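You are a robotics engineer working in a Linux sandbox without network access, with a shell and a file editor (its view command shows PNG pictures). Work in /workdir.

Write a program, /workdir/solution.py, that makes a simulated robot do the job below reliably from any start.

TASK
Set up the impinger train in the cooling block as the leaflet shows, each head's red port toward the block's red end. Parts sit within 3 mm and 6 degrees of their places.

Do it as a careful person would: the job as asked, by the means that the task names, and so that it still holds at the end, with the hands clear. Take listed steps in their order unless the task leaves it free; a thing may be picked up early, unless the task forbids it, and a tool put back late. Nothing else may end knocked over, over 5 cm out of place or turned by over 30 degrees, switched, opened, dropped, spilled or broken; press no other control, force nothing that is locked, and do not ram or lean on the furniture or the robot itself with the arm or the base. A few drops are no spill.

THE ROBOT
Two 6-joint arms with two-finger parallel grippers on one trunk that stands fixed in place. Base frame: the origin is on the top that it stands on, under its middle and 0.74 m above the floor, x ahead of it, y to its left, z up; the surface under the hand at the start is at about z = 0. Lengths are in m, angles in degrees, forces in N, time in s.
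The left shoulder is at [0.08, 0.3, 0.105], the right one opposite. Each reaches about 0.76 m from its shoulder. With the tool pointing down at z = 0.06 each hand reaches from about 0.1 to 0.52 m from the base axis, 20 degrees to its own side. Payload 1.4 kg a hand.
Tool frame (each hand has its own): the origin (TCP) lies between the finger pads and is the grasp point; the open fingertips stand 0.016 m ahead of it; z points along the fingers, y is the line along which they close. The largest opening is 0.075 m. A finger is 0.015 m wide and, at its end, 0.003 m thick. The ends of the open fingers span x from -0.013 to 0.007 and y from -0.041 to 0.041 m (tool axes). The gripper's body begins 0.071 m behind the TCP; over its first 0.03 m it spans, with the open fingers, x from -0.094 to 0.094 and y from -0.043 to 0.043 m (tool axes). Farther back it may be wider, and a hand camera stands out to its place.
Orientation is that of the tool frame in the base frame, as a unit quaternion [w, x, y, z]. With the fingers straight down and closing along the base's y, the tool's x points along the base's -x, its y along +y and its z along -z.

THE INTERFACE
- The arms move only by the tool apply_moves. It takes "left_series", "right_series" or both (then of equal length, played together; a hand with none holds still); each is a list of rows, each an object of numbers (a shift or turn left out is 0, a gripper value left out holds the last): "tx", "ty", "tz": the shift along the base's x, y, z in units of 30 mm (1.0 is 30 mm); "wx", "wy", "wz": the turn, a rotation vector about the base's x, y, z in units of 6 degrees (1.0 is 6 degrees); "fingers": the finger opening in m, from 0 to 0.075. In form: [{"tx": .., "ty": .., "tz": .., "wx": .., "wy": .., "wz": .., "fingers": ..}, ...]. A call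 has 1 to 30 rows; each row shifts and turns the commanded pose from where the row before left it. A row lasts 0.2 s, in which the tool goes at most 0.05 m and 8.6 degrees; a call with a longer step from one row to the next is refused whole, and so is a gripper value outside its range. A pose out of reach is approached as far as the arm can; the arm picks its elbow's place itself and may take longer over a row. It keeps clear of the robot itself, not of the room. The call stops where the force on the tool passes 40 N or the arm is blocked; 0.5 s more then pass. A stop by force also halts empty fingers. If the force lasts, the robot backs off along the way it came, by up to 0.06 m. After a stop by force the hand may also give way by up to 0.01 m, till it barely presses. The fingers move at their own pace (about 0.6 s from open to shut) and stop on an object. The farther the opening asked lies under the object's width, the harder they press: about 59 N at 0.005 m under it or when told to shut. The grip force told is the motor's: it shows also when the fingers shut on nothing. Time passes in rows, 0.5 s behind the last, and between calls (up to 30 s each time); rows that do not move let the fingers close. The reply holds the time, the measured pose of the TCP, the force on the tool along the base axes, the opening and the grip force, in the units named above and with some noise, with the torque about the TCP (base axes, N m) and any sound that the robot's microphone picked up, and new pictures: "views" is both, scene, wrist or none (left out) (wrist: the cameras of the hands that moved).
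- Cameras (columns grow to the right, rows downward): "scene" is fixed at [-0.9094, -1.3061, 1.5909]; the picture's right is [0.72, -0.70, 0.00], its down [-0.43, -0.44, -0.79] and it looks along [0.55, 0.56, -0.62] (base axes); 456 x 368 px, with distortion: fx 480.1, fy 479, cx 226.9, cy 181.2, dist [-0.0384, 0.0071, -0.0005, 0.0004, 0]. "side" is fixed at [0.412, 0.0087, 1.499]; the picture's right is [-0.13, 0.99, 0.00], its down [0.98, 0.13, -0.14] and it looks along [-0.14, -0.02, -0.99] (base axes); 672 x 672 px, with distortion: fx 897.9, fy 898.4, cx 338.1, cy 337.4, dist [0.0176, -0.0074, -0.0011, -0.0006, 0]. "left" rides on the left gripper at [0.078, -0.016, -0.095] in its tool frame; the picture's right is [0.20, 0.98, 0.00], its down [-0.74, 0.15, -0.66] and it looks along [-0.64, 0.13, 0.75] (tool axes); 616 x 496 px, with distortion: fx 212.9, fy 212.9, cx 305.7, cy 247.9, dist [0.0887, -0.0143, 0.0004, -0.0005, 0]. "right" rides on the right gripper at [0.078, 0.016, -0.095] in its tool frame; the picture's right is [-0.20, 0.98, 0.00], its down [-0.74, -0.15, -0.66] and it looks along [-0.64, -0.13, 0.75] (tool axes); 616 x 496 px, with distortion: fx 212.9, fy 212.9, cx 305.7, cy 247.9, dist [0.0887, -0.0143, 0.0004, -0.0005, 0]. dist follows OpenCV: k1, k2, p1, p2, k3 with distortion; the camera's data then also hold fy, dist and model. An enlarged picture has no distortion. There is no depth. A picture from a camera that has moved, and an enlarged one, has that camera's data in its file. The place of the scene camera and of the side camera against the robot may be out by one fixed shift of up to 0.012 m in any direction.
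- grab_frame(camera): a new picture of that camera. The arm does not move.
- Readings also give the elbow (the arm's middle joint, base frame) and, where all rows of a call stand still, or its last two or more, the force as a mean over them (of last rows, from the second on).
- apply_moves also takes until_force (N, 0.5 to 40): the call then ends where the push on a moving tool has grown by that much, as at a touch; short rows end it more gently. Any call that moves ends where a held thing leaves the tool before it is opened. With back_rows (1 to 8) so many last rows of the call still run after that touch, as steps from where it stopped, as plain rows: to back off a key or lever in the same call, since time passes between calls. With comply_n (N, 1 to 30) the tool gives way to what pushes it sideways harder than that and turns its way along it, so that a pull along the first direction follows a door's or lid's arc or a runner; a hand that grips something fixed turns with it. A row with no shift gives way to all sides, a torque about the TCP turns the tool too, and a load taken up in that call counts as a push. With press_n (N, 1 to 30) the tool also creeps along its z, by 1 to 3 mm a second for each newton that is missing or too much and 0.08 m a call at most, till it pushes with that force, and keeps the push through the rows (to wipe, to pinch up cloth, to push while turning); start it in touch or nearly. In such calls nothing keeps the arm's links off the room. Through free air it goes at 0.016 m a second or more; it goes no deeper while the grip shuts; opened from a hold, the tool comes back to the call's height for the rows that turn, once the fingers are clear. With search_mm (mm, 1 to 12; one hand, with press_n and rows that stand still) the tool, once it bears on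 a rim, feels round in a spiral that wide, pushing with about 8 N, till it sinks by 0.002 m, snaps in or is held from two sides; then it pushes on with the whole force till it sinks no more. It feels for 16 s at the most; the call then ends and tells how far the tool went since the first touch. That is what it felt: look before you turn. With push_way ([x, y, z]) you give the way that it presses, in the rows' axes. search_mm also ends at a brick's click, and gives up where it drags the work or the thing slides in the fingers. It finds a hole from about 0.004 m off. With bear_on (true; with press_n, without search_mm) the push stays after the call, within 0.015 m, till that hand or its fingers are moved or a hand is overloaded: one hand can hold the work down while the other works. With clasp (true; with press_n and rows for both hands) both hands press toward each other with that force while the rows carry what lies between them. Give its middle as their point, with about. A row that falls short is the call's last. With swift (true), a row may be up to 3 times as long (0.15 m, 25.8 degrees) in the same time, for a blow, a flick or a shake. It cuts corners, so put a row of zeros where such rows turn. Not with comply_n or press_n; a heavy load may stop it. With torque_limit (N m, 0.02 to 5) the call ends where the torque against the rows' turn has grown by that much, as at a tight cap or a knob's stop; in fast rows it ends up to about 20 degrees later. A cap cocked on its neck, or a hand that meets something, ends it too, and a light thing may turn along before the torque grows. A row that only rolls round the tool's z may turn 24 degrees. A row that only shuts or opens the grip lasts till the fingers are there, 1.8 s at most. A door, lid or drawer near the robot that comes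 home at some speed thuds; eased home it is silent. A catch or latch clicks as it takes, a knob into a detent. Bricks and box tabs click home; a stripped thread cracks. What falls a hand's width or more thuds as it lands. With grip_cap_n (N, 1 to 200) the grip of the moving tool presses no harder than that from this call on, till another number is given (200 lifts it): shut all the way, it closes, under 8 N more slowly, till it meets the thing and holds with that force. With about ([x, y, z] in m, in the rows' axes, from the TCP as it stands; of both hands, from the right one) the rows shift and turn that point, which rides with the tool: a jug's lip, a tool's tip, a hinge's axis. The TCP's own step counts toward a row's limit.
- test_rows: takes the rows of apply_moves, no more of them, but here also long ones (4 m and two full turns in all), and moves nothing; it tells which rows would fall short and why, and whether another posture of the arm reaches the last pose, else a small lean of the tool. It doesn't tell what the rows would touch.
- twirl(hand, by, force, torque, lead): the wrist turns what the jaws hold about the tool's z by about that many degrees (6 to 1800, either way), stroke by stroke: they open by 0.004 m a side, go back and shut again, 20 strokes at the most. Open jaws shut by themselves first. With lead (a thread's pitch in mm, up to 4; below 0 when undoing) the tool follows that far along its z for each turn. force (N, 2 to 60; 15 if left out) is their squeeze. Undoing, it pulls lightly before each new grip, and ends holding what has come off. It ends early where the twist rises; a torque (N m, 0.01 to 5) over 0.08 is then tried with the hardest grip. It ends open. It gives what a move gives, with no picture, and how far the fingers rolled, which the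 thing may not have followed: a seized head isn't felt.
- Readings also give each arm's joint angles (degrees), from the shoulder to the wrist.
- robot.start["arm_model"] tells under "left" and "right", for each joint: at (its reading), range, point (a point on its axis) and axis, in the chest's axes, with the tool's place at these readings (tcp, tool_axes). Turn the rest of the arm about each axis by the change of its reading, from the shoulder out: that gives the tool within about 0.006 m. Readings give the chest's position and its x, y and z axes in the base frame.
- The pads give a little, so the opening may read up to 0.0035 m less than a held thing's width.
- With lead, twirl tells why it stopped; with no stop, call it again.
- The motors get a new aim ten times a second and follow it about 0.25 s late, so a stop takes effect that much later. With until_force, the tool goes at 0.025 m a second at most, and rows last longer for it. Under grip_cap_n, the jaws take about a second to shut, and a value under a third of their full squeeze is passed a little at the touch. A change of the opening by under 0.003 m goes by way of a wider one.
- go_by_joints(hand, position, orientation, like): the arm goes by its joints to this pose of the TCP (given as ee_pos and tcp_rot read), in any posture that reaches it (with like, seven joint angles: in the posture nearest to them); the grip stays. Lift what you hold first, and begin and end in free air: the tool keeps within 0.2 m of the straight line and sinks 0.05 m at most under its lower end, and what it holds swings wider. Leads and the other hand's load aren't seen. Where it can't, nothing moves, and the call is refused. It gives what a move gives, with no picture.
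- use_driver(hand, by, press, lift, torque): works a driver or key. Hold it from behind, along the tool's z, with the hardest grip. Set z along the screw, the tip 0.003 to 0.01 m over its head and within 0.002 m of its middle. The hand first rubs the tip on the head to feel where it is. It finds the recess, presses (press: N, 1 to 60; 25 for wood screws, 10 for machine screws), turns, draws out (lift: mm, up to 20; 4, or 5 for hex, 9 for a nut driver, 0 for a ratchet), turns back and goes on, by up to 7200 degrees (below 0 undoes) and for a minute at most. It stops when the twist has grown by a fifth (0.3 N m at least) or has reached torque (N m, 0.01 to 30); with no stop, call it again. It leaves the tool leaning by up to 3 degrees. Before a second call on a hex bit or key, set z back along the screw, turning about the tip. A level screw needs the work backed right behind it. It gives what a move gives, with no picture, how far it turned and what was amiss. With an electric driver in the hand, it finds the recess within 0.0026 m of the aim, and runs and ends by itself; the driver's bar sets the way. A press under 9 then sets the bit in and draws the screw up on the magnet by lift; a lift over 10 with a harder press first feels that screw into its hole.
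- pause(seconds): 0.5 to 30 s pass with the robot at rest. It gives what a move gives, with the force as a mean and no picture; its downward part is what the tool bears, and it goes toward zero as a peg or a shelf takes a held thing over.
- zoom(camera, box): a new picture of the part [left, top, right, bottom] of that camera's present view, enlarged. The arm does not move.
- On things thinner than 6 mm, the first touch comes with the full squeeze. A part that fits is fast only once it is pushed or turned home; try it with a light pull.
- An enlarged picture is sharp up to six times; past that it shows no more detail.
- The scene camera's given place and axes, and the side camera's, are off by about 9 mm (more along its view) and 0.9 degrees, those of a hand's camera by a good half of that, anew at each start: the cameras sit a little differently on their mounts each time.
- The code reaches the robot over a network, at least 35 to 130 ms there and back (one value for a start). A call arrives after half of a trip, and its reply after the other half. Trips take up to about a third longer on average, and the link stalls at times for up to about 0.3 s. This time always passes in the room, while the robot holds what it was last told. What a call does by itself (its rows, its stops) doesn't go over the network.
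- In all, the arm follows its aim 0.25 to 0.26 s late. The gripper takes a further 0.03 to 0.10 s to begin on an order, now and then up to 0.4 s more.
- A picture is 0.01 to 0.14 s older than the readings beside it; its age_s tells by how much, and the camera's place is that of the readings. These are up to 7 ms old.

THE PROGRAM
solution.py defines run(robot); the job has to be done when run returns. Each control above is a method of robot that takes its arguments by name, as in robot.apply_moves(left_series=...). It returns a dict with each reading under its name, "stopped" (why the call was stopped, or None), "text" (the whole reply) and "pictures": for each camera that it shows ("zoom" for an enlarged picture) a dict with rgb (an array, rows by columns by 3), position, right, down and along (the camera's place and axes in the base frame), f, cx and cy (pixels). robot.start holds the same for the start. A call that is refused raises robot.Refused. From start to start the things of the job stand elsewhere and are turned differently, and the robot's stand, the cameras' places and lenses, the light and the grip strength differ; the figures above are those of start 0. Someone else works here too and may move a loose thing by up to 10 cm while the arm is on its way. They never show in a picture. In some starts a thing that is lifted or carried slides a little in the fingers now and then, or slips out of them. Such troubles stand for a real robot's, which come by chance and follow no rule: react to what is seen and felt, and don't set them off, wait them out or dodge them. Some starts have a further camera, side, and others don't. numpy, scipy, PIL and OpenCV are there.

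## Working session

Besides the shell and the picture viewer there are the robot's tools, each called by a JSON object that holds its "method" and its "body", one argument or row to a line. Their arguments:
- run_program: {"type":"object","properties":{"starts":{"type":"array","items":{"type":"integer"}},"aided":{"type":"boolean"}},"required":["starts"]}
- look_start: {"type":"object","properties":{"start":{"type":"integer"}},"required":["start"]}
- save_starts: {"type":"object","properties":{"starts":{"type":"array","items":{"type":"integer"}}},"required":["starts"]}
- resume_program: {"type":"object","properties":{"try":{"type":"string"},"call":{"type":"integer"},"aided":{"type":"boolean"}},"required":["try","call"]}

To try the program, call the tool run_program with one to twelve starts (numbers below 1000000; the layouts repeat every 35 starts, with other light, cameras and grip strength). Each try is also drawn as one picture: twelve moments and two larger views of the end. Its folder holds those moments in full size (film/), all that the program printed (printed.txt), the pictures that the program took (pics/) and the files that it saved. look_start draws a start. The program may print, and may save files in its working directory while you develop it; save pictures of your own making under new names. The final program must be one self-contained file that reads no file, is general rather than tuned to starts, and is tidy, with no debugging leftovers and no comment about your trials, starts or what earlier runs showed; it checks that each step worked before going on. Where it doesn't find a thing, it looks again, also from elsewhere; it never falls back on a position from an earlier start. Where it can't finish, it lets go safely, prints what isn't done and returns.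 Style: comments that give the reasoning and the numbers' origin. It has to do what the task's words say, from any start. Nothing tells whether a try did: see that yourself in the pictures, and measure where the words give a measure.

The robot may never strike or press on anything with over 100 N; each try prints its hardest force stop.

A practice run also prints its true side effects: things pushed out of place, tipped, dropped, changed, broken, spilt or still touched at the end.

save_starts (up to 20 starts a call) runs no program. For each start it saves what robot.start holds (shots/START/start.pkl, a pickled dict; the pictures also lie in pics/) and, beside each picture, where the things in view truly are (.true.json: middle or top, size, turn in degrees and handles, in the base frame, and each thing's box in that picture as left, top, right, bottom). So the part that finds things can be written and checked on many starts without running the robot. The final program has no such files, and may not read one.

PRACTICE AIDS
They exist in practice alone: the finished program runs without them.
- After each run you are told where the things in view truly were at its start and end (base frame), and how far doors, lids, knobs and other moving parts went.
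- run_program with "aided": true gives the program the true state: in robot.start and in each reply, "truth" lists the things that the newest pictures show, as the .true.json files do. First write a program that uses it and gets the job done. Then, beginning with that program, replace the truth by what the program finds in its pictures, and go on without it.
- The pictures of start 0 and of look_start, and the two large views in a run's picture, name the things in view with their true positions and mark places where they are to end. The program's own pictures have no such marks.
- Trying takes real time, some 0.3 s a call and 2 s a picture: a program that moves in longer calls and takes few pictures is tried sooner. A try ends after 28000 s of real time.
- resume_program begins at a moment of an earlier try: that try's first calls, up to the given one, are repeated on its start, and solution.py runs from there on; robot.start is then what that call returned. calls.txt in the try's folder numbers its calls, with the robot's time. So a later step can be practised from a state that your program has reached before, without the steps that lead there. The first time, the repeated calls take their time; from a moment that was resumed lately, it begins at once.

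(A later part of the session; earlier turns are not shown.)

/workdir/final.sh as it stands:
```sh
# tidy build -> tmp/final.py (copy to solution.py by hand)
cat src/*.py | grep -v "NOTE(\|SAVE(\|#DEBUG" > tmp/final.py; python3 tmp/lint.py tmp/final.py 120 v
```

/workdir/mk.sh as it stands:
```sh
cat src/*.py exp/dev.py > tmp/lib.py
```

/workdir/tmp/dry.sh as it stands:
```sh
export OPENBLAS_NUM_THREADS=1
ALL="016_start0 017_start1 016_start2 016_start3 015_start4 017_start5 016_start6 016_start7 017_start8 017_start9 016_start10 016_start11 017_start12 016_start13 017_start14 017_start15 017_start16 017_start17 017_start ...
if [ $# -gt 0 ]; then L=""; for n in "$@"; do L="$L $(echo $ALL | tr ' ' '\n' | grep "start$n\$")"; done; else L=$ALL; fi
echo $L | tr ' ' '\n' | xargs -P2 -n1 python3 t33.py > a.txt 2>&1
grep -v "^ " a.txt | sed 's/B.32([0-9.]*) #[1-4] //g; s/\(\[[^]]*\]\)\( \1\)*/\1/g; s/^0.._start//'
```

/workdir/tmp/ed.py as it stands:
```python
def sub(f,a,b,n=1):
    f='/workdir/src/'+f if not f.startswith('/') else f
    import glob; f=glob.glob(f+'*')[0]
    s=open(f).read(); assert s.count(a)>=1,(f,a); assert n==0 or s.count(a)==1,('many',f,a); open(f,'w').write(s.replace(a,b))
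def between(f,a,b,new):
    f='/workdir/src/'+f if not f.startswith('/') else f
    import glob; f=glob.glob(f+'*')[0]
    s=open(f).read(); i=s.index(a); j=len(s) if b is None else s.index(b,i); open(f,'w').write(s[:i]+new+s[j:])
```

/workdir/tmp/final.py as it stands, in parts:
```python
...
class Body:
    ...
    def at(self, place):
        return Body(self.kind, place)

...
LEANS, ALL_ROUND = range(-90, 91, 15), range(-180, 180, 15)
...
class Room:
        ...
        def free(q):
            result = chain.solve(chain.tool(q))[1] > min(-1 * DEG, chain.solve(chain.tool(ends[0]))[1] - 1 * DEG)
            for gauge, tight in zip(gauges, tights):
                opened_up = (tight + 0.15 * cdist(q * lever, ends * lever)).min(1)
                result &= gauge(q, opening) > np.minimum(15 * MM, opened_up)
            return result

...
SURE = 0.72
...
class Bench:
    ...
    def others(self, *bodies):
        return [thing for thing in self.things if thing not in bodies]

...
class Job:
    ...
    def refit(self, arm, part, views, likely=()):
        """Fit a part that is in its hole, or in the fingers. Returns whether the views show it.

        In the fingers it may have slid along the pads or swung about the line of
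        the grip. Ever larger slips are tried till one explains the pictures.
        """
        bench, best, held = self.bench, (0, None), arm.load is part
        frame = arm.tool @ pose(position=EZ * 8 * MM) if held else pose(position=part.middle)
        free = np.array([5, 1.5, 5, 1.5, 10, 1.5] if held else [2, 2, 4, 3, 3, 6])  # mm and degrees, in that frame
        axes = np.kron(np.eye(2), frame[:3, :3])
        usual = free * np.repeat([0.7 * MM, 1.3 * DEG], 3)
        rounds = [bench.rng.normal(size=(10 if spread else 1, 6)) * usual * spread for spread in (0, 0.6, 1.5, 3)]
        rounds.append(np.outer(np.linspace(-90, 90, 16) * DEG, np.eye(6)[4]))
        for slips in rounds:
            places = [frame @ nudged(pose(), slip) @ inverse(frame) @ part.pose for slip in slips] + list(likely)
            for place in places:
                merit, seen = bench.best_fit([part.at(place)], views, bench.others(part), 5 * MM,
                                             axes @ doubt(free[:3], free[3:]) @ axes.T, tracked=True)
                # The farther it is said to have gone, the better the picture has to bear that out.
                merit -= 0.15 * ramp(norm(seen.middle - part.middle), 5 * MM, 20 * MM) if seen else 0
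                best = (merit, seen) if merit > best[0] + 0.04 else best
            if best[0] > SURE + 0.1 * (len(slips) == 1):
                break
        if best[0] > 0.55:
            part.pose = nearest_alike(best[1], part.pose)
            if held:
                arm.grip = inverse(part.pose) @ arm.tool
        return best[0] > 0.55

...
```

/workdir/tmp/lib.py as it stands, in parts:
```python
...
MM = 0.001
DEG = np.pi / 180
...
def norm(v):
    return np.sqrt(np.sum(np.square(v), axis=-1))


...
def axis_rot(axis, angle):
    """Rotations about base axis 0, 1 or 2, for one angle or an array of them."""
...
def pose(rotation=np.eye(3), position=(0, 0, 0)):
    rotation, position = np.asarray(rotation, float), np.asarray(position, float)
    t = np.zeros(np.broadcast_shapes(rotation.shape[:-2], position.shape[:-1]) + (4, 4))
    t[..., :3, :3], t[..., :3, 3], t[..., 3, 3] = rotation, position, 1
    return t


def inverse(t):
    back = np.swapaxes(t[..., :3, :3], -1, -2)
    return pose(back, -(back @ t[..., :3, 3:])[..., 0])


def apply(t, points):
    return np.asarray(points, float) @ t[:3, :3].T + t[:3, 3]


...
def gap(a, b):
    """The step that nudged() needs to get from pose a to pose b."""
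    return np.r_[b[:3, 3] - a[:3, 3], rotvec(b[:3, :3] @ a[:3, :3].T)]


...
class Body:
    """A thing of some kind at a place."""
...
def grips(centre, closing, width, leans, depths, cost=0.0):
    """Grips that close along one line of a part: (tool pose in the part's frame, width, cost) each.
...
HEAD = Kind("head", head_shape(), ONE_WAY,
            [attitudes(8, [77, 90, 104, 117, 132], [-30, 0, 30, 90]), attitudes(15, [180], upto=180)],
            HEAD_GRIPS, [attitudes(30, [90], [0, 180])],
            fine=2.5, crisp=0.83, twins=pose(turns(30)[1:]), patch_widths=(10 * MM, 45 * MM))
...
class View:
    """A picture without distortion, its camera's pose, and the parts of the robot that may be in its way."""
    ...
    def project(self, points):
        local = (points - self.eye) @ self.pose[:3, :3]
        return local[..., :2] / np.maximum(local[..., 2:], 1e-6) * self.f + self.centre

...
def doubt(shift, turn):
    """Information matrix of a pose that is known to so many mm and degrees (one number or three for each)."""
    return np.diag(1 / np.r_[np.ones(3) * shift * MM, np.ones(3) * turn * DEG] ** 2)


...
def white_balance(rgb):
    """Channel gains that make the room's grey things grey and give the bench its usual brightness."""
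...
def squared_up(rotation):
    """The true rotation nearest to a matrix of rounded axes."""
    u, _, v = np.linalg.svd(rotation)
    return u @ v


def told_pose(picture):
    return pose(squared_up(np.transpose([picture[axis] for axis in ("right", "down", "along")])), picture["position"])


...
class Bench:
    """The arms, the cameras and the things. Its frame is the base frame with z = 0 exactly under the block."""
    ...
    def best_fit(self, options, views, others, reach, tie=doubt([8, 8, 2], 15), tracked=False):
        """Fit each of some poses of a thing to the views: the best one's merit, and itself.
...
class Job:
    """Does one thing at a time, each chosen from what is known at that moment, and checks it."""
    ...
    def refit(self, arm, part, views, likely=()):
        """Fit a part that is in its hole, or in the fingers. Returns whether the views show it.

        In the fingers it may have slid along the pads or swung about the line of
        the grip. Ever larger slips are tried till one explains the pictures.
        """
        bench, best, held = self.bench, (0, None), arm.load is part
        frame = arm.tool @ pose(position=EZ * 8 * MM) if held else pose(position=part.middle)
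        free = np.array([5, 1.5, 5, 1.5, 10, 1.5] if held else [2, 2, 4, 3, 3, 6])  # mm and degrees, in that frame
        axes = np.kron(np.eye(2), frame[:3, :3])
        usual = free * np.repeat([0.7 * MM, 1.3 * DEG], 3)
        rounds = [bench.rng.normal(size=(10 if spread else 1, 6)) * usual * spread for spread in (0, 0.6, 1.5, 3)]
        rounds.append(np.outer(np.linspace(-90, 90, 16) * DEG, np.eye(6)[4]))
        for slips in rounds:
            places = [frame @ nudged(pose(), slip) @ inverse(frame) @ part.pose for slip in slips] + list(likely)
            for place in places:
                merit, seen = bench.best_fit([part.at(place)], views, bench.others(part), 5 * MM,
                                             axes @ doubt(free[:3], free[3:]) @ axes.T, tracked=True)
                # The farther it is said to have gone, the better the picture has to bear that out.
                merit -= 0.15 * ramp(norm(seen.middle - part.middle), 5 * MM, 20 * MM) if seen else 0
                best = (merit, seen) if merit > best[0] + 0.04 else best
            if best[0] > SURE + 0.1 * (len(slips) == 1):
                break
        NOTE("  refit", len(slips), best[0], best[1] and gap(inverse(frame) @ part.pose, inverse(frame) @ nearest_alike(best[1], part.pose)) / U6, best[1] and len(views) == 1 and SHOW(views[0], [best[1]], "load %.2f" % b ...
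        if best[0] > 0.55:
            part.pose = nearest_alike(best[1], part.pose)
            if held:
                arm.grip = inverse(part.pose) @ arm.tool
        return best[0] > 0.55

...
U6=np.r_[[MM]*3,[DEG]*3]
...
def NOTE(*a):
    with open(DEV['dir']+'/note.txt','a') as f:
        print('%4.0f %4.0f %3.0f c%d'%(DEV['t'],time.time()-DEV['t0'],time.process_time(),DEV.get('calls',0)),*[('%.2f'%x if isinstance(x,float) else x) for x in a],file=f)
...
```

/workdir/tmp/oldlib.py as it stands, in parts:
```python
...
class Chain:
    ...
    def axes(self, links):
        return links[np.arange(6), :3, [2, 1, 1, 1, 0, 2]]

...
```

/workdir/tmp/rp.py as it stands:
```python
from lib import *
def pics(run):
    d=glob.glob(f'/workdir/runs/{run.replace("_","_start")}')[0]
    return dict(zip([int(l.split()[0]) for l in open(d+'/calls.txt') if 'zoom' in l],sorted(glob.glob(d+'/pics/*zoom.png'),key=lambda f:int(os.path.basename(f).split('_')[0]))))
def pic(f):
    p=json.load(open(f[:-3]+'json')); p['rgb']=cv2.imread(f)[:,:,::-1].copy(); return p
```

```bash
cd /workdir/tmp; cat > t46.py <<'E'
import os; os.environ['OPENBLAS_NUM_THREADS']='1'
from rp import *
import types
P=pics('025_81'); d='/workdir/runs/025_start81/pics/'
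gains=white_balance(cv2.imread(d+'000_right.png')[:,:,::-1].copy())
way=-1
right, along = [0.2029 * way, 0.9792, 0], [-0.6430, 0.1333 * way, 0.7542]
mount = pose(squared_up(np.c_[right, np.cross(along, right), along]),[0.0779, -0.0161 * way, -0.0949])
bench=types.SimpleNamespace(rng=np.random.default_rng(0),others=lambda *a:[])
bench.best_fit=lambda *a,**k:Bench.best_fit(bench,*a,**k)
job=types.SimpleNamespace(bench=bench)
import lib; lib.NOTE=lambda *a:None; lib.SHOW=lambda *a:''
for call in (565,569,590):
    p=pic(P[call]); view=View(cv2.transform(p['rgb'],np.diag(gains)),p['f'],(p['cx'],p['cy']),told_pose(p))
    tool=view.pose@inverse(mount)
    G=HEAD.grips[np.isclose(HEAD.widths,6*MM)]
    C=[tool@inverse(g) for g in G]
    C=[c for c in C if norm(view.project(apply(c,np.array([[0,0,-8*MM]])))[0]/view.size-[.48,.29])<.07]
    r=sorted([bench.best_fit([Body(HEAD,c)],[view],[],6*MM,doubt(3,8),tracked=True) for c in C[::2]],key=lambda r:-r[0])
    true=r[0][1].pose; print(call,len(C),r[0][0],'head x axis in tool',(inverse(tool)@true)[:3,0],'z',(inverse(tool)@true)[:3,2], (inverse(tool)@true)[:3,3]/MM)
    for roll in (0,30,60,90):
        part=Body(HEAD,true@pose(axis_rot(2,roll*DEG))); arm=types.SimpleNamespace(load=part,tool=tool,width=6*MM)
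        out=[]; lib.NOTE=lambda *a:out.append(a[1:3]); t=time.time()
        ok=Job.refit(job,arm,part,[view]); print('   believed roll',roll,ok,out,gap(pose(),inverse(true)@part.pose)/U6,'%.1fs'%(time.time()-t))
E
timeout 550 python3 t46.py
```

```text
565 96 0.8467421434466972 head x axis in tool [-0.41 -0.04  0.91] z [0.91 0.02 0.41] [61.19 -3.32 34.71]
   believed roll 0 True [(1, np.float64(0.8498673105095584))] [ 0.15  0.01  0.01  0.01  0.08 -0.  ] 0.0s
   believed roll 30 True [(16, np.float64(0.5525550685395482))] [ 0.87  0.04  0.09  0.1   0.18 28.65] 0.4s
   believed roll 60 False [(16, np.float64(0.500645176961389))] [ 0.  0.  0. -0. -0. 60.] 0.4s
   believed roll 90 False [(16, np.float64(0.5078016771593933))] [ 0.  0.  0. -0. -0. 90.] 0.4s
569 120 0.7727659687106756 head x axis in tool [ 0.43 -0.13 -0.89] z [0.9  0.   0.44] [60.34 -4.76 36.6 ]
   believed roll 0 True [(10, np.float64(0.7802666084554355))] [-0.13  0.02 -0.03 -0.12 -0.18 -0.1 ] 0.1s
   believed roll 30 True [(16, np.float64(0.6460869770047198))] [-0.33 -0.14  0.02  0.03 -0.15 28.45] 0.4s
   believed roll 60 False [(16, np.float64(0.5361479952978296))] [ 0.  0.  0. -0.  0. 60.] 0.4s
   believed roll 90 False [(16, np.float64(0.4787963915681776))] [ 0.  0.  0. -0.  0. 90.] 0.4s
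590 168 0.8206551372975047 head x axis in tool [ 0.43 -0.14 -0.89] z [0.9  0.   0.44] [60.26 -4.74 36.69]
   believed roll 0 True [(10, np.float64(0.8189176249493997))] [ 0.08  0.03 -0.02 -0.05  0.    0.04] 0.1s
   believed roll 30 True [(16, np.float64(0.6826515063149816))] [-0.39 -0.23  0.05  0.12 -0.08 27.61] 0.4s
   believed roll 60 True [(16, np.float64(0.5743093602204025))] [-0.92 -0.21  0.08 -0.2  -0.24 53.1 ] 0.4s
   believed roll 90 False [(16, np.float64(0.5130990241314194))] [ 0.  0.  0.  0.  0. 90.] 0.4s
```

```bash
cd /workdir/tmp; grep -n "^SURE\|SURE =\|SURE," ../src/*.py | head -3; python3 - <<'E'
from ed import *
sub('80_','''        bench, best, held = self.bench, (0, None), arm.load is part
''','''        bench, best, held, others = self.bench, (0, None), arm.load is part, self.bench.others(part)
''')
sub('80_','''        usual = free * np.repeat([0.7 * MM, 1.3 * DEG], 3)
''','''        tie, usual = axes @ doubt(free[:3], free[3:]) @ axes.T, free * np.repeat([0.7 * MM, 1.3 * DEG], 3)
''')
sub('80_','''                merit, seen = bench.best_fit([part.at(place)], views, bench.others(part), 5 * MM,
                                             axes @ doubt(free[:3], free[3:]) @ axes.T, tracked=True)
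''','''                merit, seen = bench.best_fit([part.at(place)], views, others, 5 * MM, tie, tracked=True)
''')
sub('80_','''                break
        NOTE("  refit", len(slips)''','''                break
        if held and part.kind is HEAD and arm.width < 10 * MM and 0 < best[0] < SURE + 0.1:
            # Held by its thin tube, a head may also have rolled about that.
            rolled = [part.at(best[1].pose @ pose(axis_rot(2, angle * DEG))) for angle in LEANS]
            merit, seen = bench.best_fit(rolled, views, others, 5 * MM, tie, tracked=True)
            NOTE("  rolled?", best[0], merit)
            best = (merit, seen) if merit > best[0] + 0.08 else best
        NOTE("  refit", len(slips)''')
E
cd ..; sh mk.sh; cd tmp; timeout 550 python3 t46.py
```

```text
../src/60_bench.py:9:SURE = 0.72
565 96 0.8467421434466972 head x axis in tool [-0.41 -0.04  0.91] z [0.91 0.02 0.41] [61.19 -3.32 34.71]
   believed roll 0 True [(1, np.float64(0.8498673105095584))] [ 0.15  0.01  0.01  0.01  0.08 -0.  ] 0.0s
   believed roll 30 True [(np.float64(0.5525550685395482), np.float64(0.8504621511434102)), (16, np.float64(0.8504621511434102))] [ 0.15 -0.02  0.    0.05  0.09 -0.09] 0.5s
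   believed roll 60 True [(np.float64(0.500645176961389), np.float64(0.8522918597609093)), (16, np.float64(0.8522918597609093))] [ 0.16 -0.05  0.01  0.07  0.09 -0.2 ] 0.5s
   believed roll 90 True [(np.float64(0.5078016771593933), np.float64(0.8484214510431569)), (16, np.float64(0.8484214510431569))] [ 0.13  0.03  0.01 -0.01  0.08  0.08] 0.5s
569 120 0.7727659687106756 head x axis in tool [ 0.43 -0.13 -0.89] z [0.9  0.   0.44] [60.34 -4.76 36.6 ]
   believed roll 0 True [(np.float64(0.7802666084554355), np.float64(0.7804369537761503)), (10, np.float64(0.7802666084554355))] [-0.13  0.02 -0.03 -0.12 -0.18 -0.1 ] 0.2s
   believed roll 30 True [(np.float64(0.6460869770047198), np.float64(0.7821308214790994)), (16, np.float64(0.7821308214790994))] [-0.15  0.02 -0.03 -0.12 -0.2  -0.14] 0.5s
   believed roll 60 True [(np.float64(0.5361479952978296), np.float64(0.7812930416662441)), (16, np.float64(0.7812930416662441))] [-0.04  0.01 -0.02 -0.1  -0.11  0.09] 0.5s
   believed roll 90 True [(np.float64(0.4787963915681776), np.float64(0.7773646906193785)), (16, np.float64(0.7773646906193785))] [-0.13  0.03 -0.02 -0.15 -0.18 -0.09] 0.5s
590 168 0.8206551372975047 head x axis in tool [ 0.43 -0.14 -0.89] z [0.9  0.   0.44] [60.26 -4.74 36.69]
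   believed roll 0 True [(np.float64(0.8189176249493997), np.float64(0.8184371469684606)), (10, np.float64(0.8189176249493997))] [ 0.08  0.03 -0.02 -0.05  0.    0.04] 0.2s
   believed roll 30 True [(np.float64(0.6826515063149816), np.float64(0.8172415333709238)), (16, np.float64(0.8172415333709238))] [ 0.03  0.03 -0.02 -0.06 -0.02 -0.04] 0.5s
   believed roll 60 True [(np.float64(0.5743093602204025), np.float64(0.8194552494985421)), (16, np.float64(0.8194552494985421))] [ 0.18  0.01 -0.01 -0.    0.12  0.2 ] 0.5s
   believed roll 90 True [(np.float64(0.5130990241314194), np.float64(0.8188292065332)), (16, np.float64(0.8188292065332))] [ 0.1   0.03 -0.02 -0.04  0.02  0.07] 0.5s
```

```bash
cd /workdir; sed -n 60,344p src/70_plan.py | grep -v "NOTE("
```

```text
    They start as lower bounds; the costly check for obstacles is made only for those in the running.
    """

    def __init__(self, room, places, tools, costs, widths, openings, ways, spoilt, watched=None):
        self.room, self.places, self.tools = room, places, tools
        self.widths, self.openings, self.ways = widths, openings, ways
        self.watched = watched  # what the hand's camera has to see before the hand goes in
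        sight = unit((self.tools @ room.arm.mount)[..., :3, 3] - self.tools[..., :3, 3])
        self.base = costs + 0.8 * ramp(sight[..., 2], 0.45, -0.3)  # the camera should look down on the work
        for tool, blame in spoilt:  # what lies within about 20 mm and 20 degrees of a failed grip is suspect too
            self.base += blame * np.exp(-norm(self.tools[..., :3, 3] - tool[:3, 3]) / 0.02
                                        - np.sum((self.tools - tool)[..., :3, :3] ** 2, (-1, -2)) / 0.3)
        self.cost = self.base + self.strain(room.arm.chain.solve(self.tools)[1])
        self.way = np.full(self.cost.shape, -1)  # which way out is best, once checked

    def add(self, cost):
        self.base, self.cost = self.base + cost, self.cost + cost

    @staticmethod
    def strain(reach):
        """A cost for being near a joint's end. The last 3 degrees are kept for corrections."""
        return np.where(reach > 3 * DEG, ramp(reach, 18 * DEG, 3 * DEG) ** 2, np.inf)

    @classmethod
    def hindrance(cls, room, tools, openings):
        """A cost for having the hand at these poses, which grows toward the joints' ends and near obstacles."""
        q, reach = room.arm.chain.solve(tools)
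        cost = cls.strain(reach)
        can = np.isfinite(cost)
        if can.any():
            things, bench = room.for_arm(q[can], np.broadcast_to(openings, can.shape)[can])
            short = np.maximum(1 * MM - things, 0.5 * MM - bench).clip(0)
            cost[can] += np.where(short <= room.slack, short / MM, np.inf)
            cost[can] += 2 * ramp(things, 9 * MM, 1 * MM) ** 2 + ramp(bench, 5 * MM, 0.5 * MM) ** 2
        return cost

    def hidden_share(self, tools):
        """How much of the watched part other things hide from the hand's camera at these poses."""
        points = self.watched.corners[::len(self.watched.corners) // 5, None]
        eyes = (tools @ self.room.arm.mount)[:, None, None, :3, 3]
        lines = points + (eyes - points) * np.linspace(0.15, 0.9, 14)[:, None]
        return (clearance(np.insert(lines, 3, 0, -1), self.room.obstacles).min(2) < 3 * MM).mean(1)

    def check(self, grips):
        """Check the best few unchecked entries of these grips: at the part, backing off from it, and lifting it."""
        rows = np.argsort(self.cost[:, grips], axis=0, kind="stable")[:3]
        rows, columns = rows.ravel(), np.tile(grips, len(rows))
        new = (self.way[rows, columns] < 0) & np.isfinite(self.cost[rows, columns])
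        at = rows[new], columns[new]
        tools, widths, openings = self.tools[at], self.widths[at[1]], self.openings[at[1]]
        chain = self.room.arm.chain
        cost, way = self.hindrance(self.room, tools, openings), np.zeros(len(tools), int)
        for share in (1, 0.45):
            on = np.isfinite(cost)
            backed = chain.backed(tools[on], share * BACK_OFF)
            cost[on] = np.maximum(cost[on], self.hindrance(self.room, backed, openings[on]))
        on = np.isfinite(cost)
        if self.watched:
            cost[on] += 3 * self.hidden_share(chain.backed(tools[on])) ** 2
        out = self.hindrance(self.room, chain.moved(tools[on, None, None], self.ways), widths[on, None, None]).max(2)
        cost[on], way[on] = np.maximum(cost[on], out.min(1)), out.argmin(1)
        self.cost[at], self.way[at] = self.base[at] + cost, way

    def hold(self, grip, cost):
        """The best entry of a grip, or None while that is unchecked."""
        row = self.cost[:, grip].argmin()
        if self.way[row, grip] < 0:
            return None
        return Hold(cost, self.room.arm, self.places[row], self.tools[row, grip], self.widths[grip],
                    self.openings[grip], self.ways[self.way[row, grip]])


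def least_costs(grip_costs, *places):
    return grip_costs + sum(holds.cost.min(0) for holds in places)


def cheapest(grip_costs, *places):
    """The Hold at the first of some places whose grip serves best at all of them, or None."""
    for _ in range(400):
        total = least_costs(grip_costs, *places)
        grips = np.argsort(total)[:min(10, np.isfinite(total).sum())]
        if not len(grips):
            break
        unchecked = [holds for holds in places if not holds.hold(grips[0], 0)]
        if not unchecked:
            return places[0].hold(grips[0], total[grips[0]])
        unchecked[0].check(grips)
    return None


def best_of(holds):
    return min(filter(None, holds), key=lambda hold: hold.cost, default=None)


class Planner:
    """Finds grips that serve both where a part lies and where it is to go."""

    def __init__(self, bench):
        self.bench, self.train = bench, [bench.block]
        self.spoilt = []  # tool poses that have failed, each with its blame
        self.meant_for = {}  # the spot on the bench that a part was taken for

    def loose(self):
        return [thing for thing in self.bench.things if thing.kind in PARTS and thing not in self.train]

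    def foreseen(self, step):
        """The train as it will be when that step is due."""
        train = list(self.train)
        for earlier in STEPS[len(train) - 1:STEPS.index(step)]:
            train.append(Body(earlier.kind, earlier.seat(train)))
        return train

    def last_step_of(self, body):
        return [step for step in STEPS if step.kind is body.kind][-1]

    def socket_of(self, body):
        """The step in whose mouth the body stands, well or badly, or None."""
        train = self.foreseen(STEPS[-1])
        for step in STEPS:
            if step.kind is body.kind and body.pose[2, 2] > 0.9:
                off = body.pose[:3, 3] - step.seat(train)[:3, 3]
                if norm(off[:2]) < 10 * MM and -8 * MM < off[2] < step.clears:
                    return step
        return None

    def in_the_way(self, step, *due):
        """The loose parts that lie in the place of this step's part, or over it."""
        seat = step.seat(self.train)
        there = placed(shifted(seat, np.linspace(0 * EZ, step.clears * EZ, 4)), step.kind.shape.balls)
        return [body for body in self.loose() if body not in due and clearance(there, [body]).min() < 0]

    def holds(self, room, body, places, ways, costs=0.0, held=False, play=LEAST_PLAY):
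        """The Holds on a part at some places: with any grip or, if it is held, with the present one."""
        arm = room.arm
        grips, widths = (arm.grip[None], np.array([arm.width])) if held else (body.kind.grips, body.kind.widths)
        return Holds(room, places, places[:, None] @ grips, np.reshape(costs, (-1, 1)), widths,
                     body.kind.openings(widths, play), ways, self.spoilt)

    def where_it_lies(self, body, things=None):
        """The Holds of each arm on a loose part."""
        kind, step = body.kind, self.socket_of(body)
        things = self.bench.others(body) if things is None else things
        rooms = [self.bench.room(arm, things) for arm in self.bench.arms]

        def holds(count):
            places = np.repeat(body.pose @ kind.alike, count, 0)
            grips = np.tile(kind.grips @ SKEWS[:count, None], (len(kind.alike), 1, 1, 1))
            costs = np.tile(skew_costs(kind)[:count], (len(kind.alike), 1))
            return [Holds(room, places, places[:, None] @ grips, costs, kind.widths,
                          kind.openings(kind.widths, PLAY - room.slack / 2),
                          straight_up(step.clears + HOVER) if step else ways_out(room, body, count == 1),
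                          self.spoilt, body) for room in rooms]

        plain = holds(1)
        best = best_of(cheapest(kind.grip_costs, of_arm) for of_arm in plain)
        return plain if best and best.cost < 4 else holds(len(SKEWS))

    def where_it_goes(self, arm, body, step, held=False):
        """The Holds of an arm on a part in its seat."""
        train = self.foreseen(step)
        room = self.bench.room(arm, self.bench.others(body, *self.train) + train)
        seat, variants, costs = step.seat(train), body.kind.alike, 0.0
        if body.kind is HEAD:
            # A head may go in facing the wrong way and be turned afterwards.
            variants, wrong = pose(ROUND), np.abs(wrap(np.arange(len(ROUND)) * 15 * DEG))
            costs = np.where(wrong < 1 * DEG, 0, 0.4 + 0.5 * wrong)
        holds = self.holds(room, body, seat @ variants, straight_up(step.clears + HOVER), costs, held)
        holds.add(0.8 * ~sees_mouth(arm, shifted(holds.tools, holds.ways[0, -1, :3]), step.openings(train)[0]))
        return holds

    def direct(self, body, step):
        """The Hold with which to take a loose part straight to its seat, or None."""
        return best_of(cheapest(body.kind.grip_costs, start, self.where_it_goes(start.room.arm, body, step))
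                       for start in self.where_it_lies(body))

    def askew(self, head):
        """The angle by which a seated head's red port misses the block's red end."""
        return gap(self.train[0].pose, head.pose)[5]

    def twist(self, head):
        """The Hold with which to turn a seated head all or part of the way, or None. Its way out is the angle."""
        wrong, square = self.askew(head), np.isin(np.round(HEAD.widths / MM), (21, 42))
        angles = np.r_[2 * np.pi * np.sign(wrong), wrong * np.array([0, 0.2, 0.35, 0.5, 0.65, 0.8])] - wrong
        left = np.abs(wrap(wrong + angles))
        places = head.pose @ pose(axis_rot(2, angles[:, None] * np.linspace(0, 1, 9)))
        tools, widths, holds = places[:, :, None] @ HEAD.grips[square], HEAD.widths[square], []
        for arm, play in itertools.product(self.bench.arms, (2 * PLAY, PLAY, LEAST_PLAY)):
            room = self.bench.room(arm, self.bench.others(head))
            cost = np.where((arm.chain.solve(tools)[1] > 3 * DEG).all(1), 0, np.inf)
            # The fingers are open at both ends of the turn and on the way to them, and shut all through it.
            ends = tools[:, ::8]
            for poses, more in ((ends, 2 * play), (arm.chain.backed(ends), 2 * play), (tools, 0)):
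                turn, grip = np.nonzero(np.isfinite(cost))
                hindrance = Holds.hindrance(room, poses[turn, :, grip], widths[grip, None] + more)
                cost[turn, grip] = np.maximum(cost[turn, grip], hindrance.max(1))
            of_grips = self.holds(room, head, head.pose[None], None).base[0] + HEAD.grip_costs
            cost += of_grips[square] + 0.5 * (play < PLAY)
            cost += (np.where(left < 0.1 * DEG, 0, 0.8 + 0.5 * left) + 0.1 * np.abs(angles))[:, None]
            turn, grip = np.unravel_index(cost.argmin(), cost.shape)
            if np.isfinite(cost.min()):
                holds.append(Hold(cost.min(), arm, places[turn, -1], tools[turn, 0, grip], widths[grip],
                                  widths[grip] + 2 * play, angles[turn]))
        return best_of(holds)

    def free_spots(self, body, room=None):
        """Random steady poses on the open bench between the robot and the block; for a held part, those in reach."""
        rng, kind = self.bench.rng, body.kind
        x, y, _ = self.train[0].middle
        steady = kind.steady
        if abs(body.pose[2, 2]) < 0.5:  # what was found lying may be left as it lay
            steady = np.r_[steady, kind.on_bench([turns(30) @ body.pose[:3, :3]])]
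        places = steady[rng.integers(len(steady), size=3000 if room else 600)]
        middles = rng.uniform([0.12, y - 0.4, 0], [x + 0.06, y + 0.4, 0], (len(places), 3))
        places = shifted(places, middles - (places[:, :3, :3] @ kind.shape.middle) * [1, 1, 0])
        if room:
            places = np.r_[self.meant_for.get(body, places[:0]), places]
            reach = room.arm.chain.solve(places[:, None] @ kind.alike @ room.arm.grip)[1].max(1)
            places = places[reach > 3 * DEG][:600]
        feet = [Bulk(arm.balls(arm.q, 0.0)[:Room.FOOT] + [0, 0, 0, 0.08]) for arm in self.bench.arms]
        apart = clearance(placed(places, kind.shape.balls), self.bench.others(room and body) + feet)
        return places[apart.min(1, initial=FAR) >= FAR][:90]

    def by_way_of_bench(self, body, step):
        """The Hold with which to take a part that has to be put down again or, if held, to put it down; or None."""
        holder = next((arm for arm in self.bench.arms if arm.load is body), None)
        costs, up = body.kind.grip_costs, straight_up(50 * MM)
        things = self.bench.others(body, *self.train) + self.foreseen(step)
        rooms = [self.bench.room(arm, things) for arm in self.bench.arms]
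        ends = [self.where_it_goes(room.arm, body, step) for room in rooms]
        starts = [] if holder else self.where_it_lies(body)
        if not holder and not best_of(cheapest(costs, start) for start in starts):
            return None
        options = []
        for spot in self.free_spots(body, next((room for room in rooms if room.arm is holder), None)):
            places = spot @ body.kind.alike
            between = [self.holds(room, body, places, up, play=PLAY) for room in rooms]
            first = [(costs, *pair) for pair in zip(starts, between)]
            first += [(np.zeros(1), self.holds(room, body, places, up, held=True))
                      for room in rooms if room.arm is holder]
            options.append((first, [(costs, *pair) for pair in zip(between, ends)], spot))

        def bound(option):
            # Where no spot leads on to the seat, any other spot is a fresh chance.
            first, second = (min(least_costs(*leg).min() for leg in legs) for legs in option[:2])
            return first + min(second, 12)

        best, good_enough = None, np.inf
        for _ in range(min(len(options), 40)):
            first, second, spot = options.pop(int(np.argmin([bound(option) for option in options])))
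            if bound((first, second)) >= good_enough:
                break
            hold = best_of(cheapest(*leg) for leg in first)
            if hold:
                onward = best_of(cheapest(*leg) for leg in second)
                hold = hold._replace(cost=hold.cost + (onward.cost if onward else 12))
                if not best or hold.cost < best.cost:
                    best, self.meant_for[body] = hold, spot[None]
                good_enough = min(good_enough, best.cost) - 0.15
        return best

    def fetch(self, parts, step):
        """The part to take next for a step and the Hold on it, or None."""
        found = [(hold.cost, body, hold) for body in parts if (hold := self.direct(body, step))]
        if min([cost for cost, _, _ in found], default=np.inf) > 3:
            found += [(hold.cost + 1, body, hold) for body in parts if (hold := self.by_way_of_bench(body, step))]
        return min(found, key=lambda entry: entry[0])[1:] if found else None

    def will_be_walled_in(self, body):
        """Whether the train will stand in the way of taking this part when its turn comes."""
        fixed = self.bench.others(*self.loose(), *self.train)

        def cost(train):
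            starts = self.where_it_lies(body, fixed + train)
            hold = best_of(cheapest(body.kind.grip_costs, start) for start in starts)
            return hold.cost if hold else np.inf

        # Only a part within a hand's length of the block can be; and moving it has to be worth a detour.
        return (self.train[0].distance(body.corners).min() < 0.15
                and cost(self.foreseen(self.last_step_of(body))) > cost(self.train) + 1.2)

    def lies_over_block(self, body):
        """Whether any of a part is over the strip of the block that the train will take up."""
        over = np.abs(apply(inverse(self.train[0].pose), placed(body.pose, body.shape.balls)[:, :3]))
        return ((over[:, 0] < 0.135) & (over[:, 1] < 0.025)).any()
```

```bash
cd /workdir; grep -n -i "thread" exp/dev.py src/*.py; sh final.sh; sed -n 1,60p tmp/final.py; cd tmp; timeout 500 bash dry.sh 14 11
```

```text
exp/dev.py:49:    import threading,traceback
exp/dev.py:50:    main=threading.current_thread().ident
exp/dev.py:53:    t=threading.Timer(seconds,bite); t.daemon=True; t.start()
exp/dev.py:57:    def __init__(s,robot,limit): s.r=robot; s.start=robot.start; s.Refused=robot.Refused; s.limit=limit; s.f=open('moves.pkl','wb'); watchdog(limit+120); cv2.setNumThreads(1)
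unused top []
unused attrs []
2818 lines; 0 over 120
"""Sets up the impinger train in the cooling block.

The leaflet's train, from the block's red end: two blue bottles, the yellow one
and the orange one; on each a head with its red port toward the red end; a
bridge from each blue port to the next head's red one; the red nozzle in the
first red port and the blue nipple in the last blue one.

The hands are millimetres and degrees away from where they are read, while the
parts have less than a millimetre of play. So nothing goes by readings alone:

1. Both hands look at the block from several sides, which calibrates the
   joints and the cameras.
2. Things are found by their colours, and measured by fitting their shapes to
   the edges in enlarged pictures.
3. A grip is chosen that has room both where the part lies and where it goes.
   If there is none, the part is put down on the way and taken again.
4. Just over its hole, the part and the hole are measured in the same
   pictures, so that the cameras' errors cancel. Then the part is eased in.
5. Each step is checked in a new picture. After a slip or a surprise, the job
   goes on from what can be seen then. At the end the whole train is checked.

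Lengths are in m and angles in radians unless a docstring says otherwise.
"""
import collections
import contextlib
import functools
import itertools

import cv2
import numpy as np
from scipy.optimize import least_squares
from scipy.sparse.csgraph import dijkstra
from scipy.spatial.distance import cdist
from scipy.spatial.transform import Rotation

MM = 0.001
DEG = np.pi / 180
EX, EY, EZ = np.eye(3)


# ---------------------------------------------------------------------------
# Poses (4 x 4 matrices)
# ---------------------------------------------------------------------------

def norm(v):
    return np.sqrt(np.sum(np.square(v), axis=-1))


def unit(v):
    v = np.asarray(v, float)
    return v / np.maximum(norm(v), 1e-12)[..., None]


def rot(vector):
    """Rotation matrix of a rotation vector."""
    return cv2.Rodrigues(np.asarray(vector, float))[0]


def rotvec(matrix):
    return Rotation.from_matrix(matrix).as_rotvec()
14 OK 25s Ur13(5.3 c3) v Hl42(2.2) #5 T Hr42(3.4) #6(3.0) T Hr42(3.8) v Hl42(3.3) #7(3.1) T Hr6(4.4) v Hr42(3.2) #8(3.0) T Ur13(0.5) #9 Ur13(0.7) #10 Ul13(3.6) #11 Zl22(3.9 c2) #12 Nr8(1.5) #13
11 OK 34s Hr6(3.7) v Hl42(2.2) #5 T Hr42(4.0) v Hr42(3.0) #6 T T Hl6(5.7) v Hl42(3.4) #7(3.1) T Hr6(5.6) v Hl42(3.8) #8(3.5) T Ur13(0.4) #9 Ul13(2.3) v Ul13(0.4) #10 Ur13(1.6) #11 Zl22(1.4) #12 Nr8(2.2) #13
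```

```bash
cd /workdir; cp -r src tmp/src_bak8; cp tmp/final.py solution.py; cp solution.py tmp/solution_029.py; python3 -c "import solution"; grep -n "NOTE\|SAVE\|DEBUG\|SHOW\|open(" solution.py
```

```text
(no output)
```

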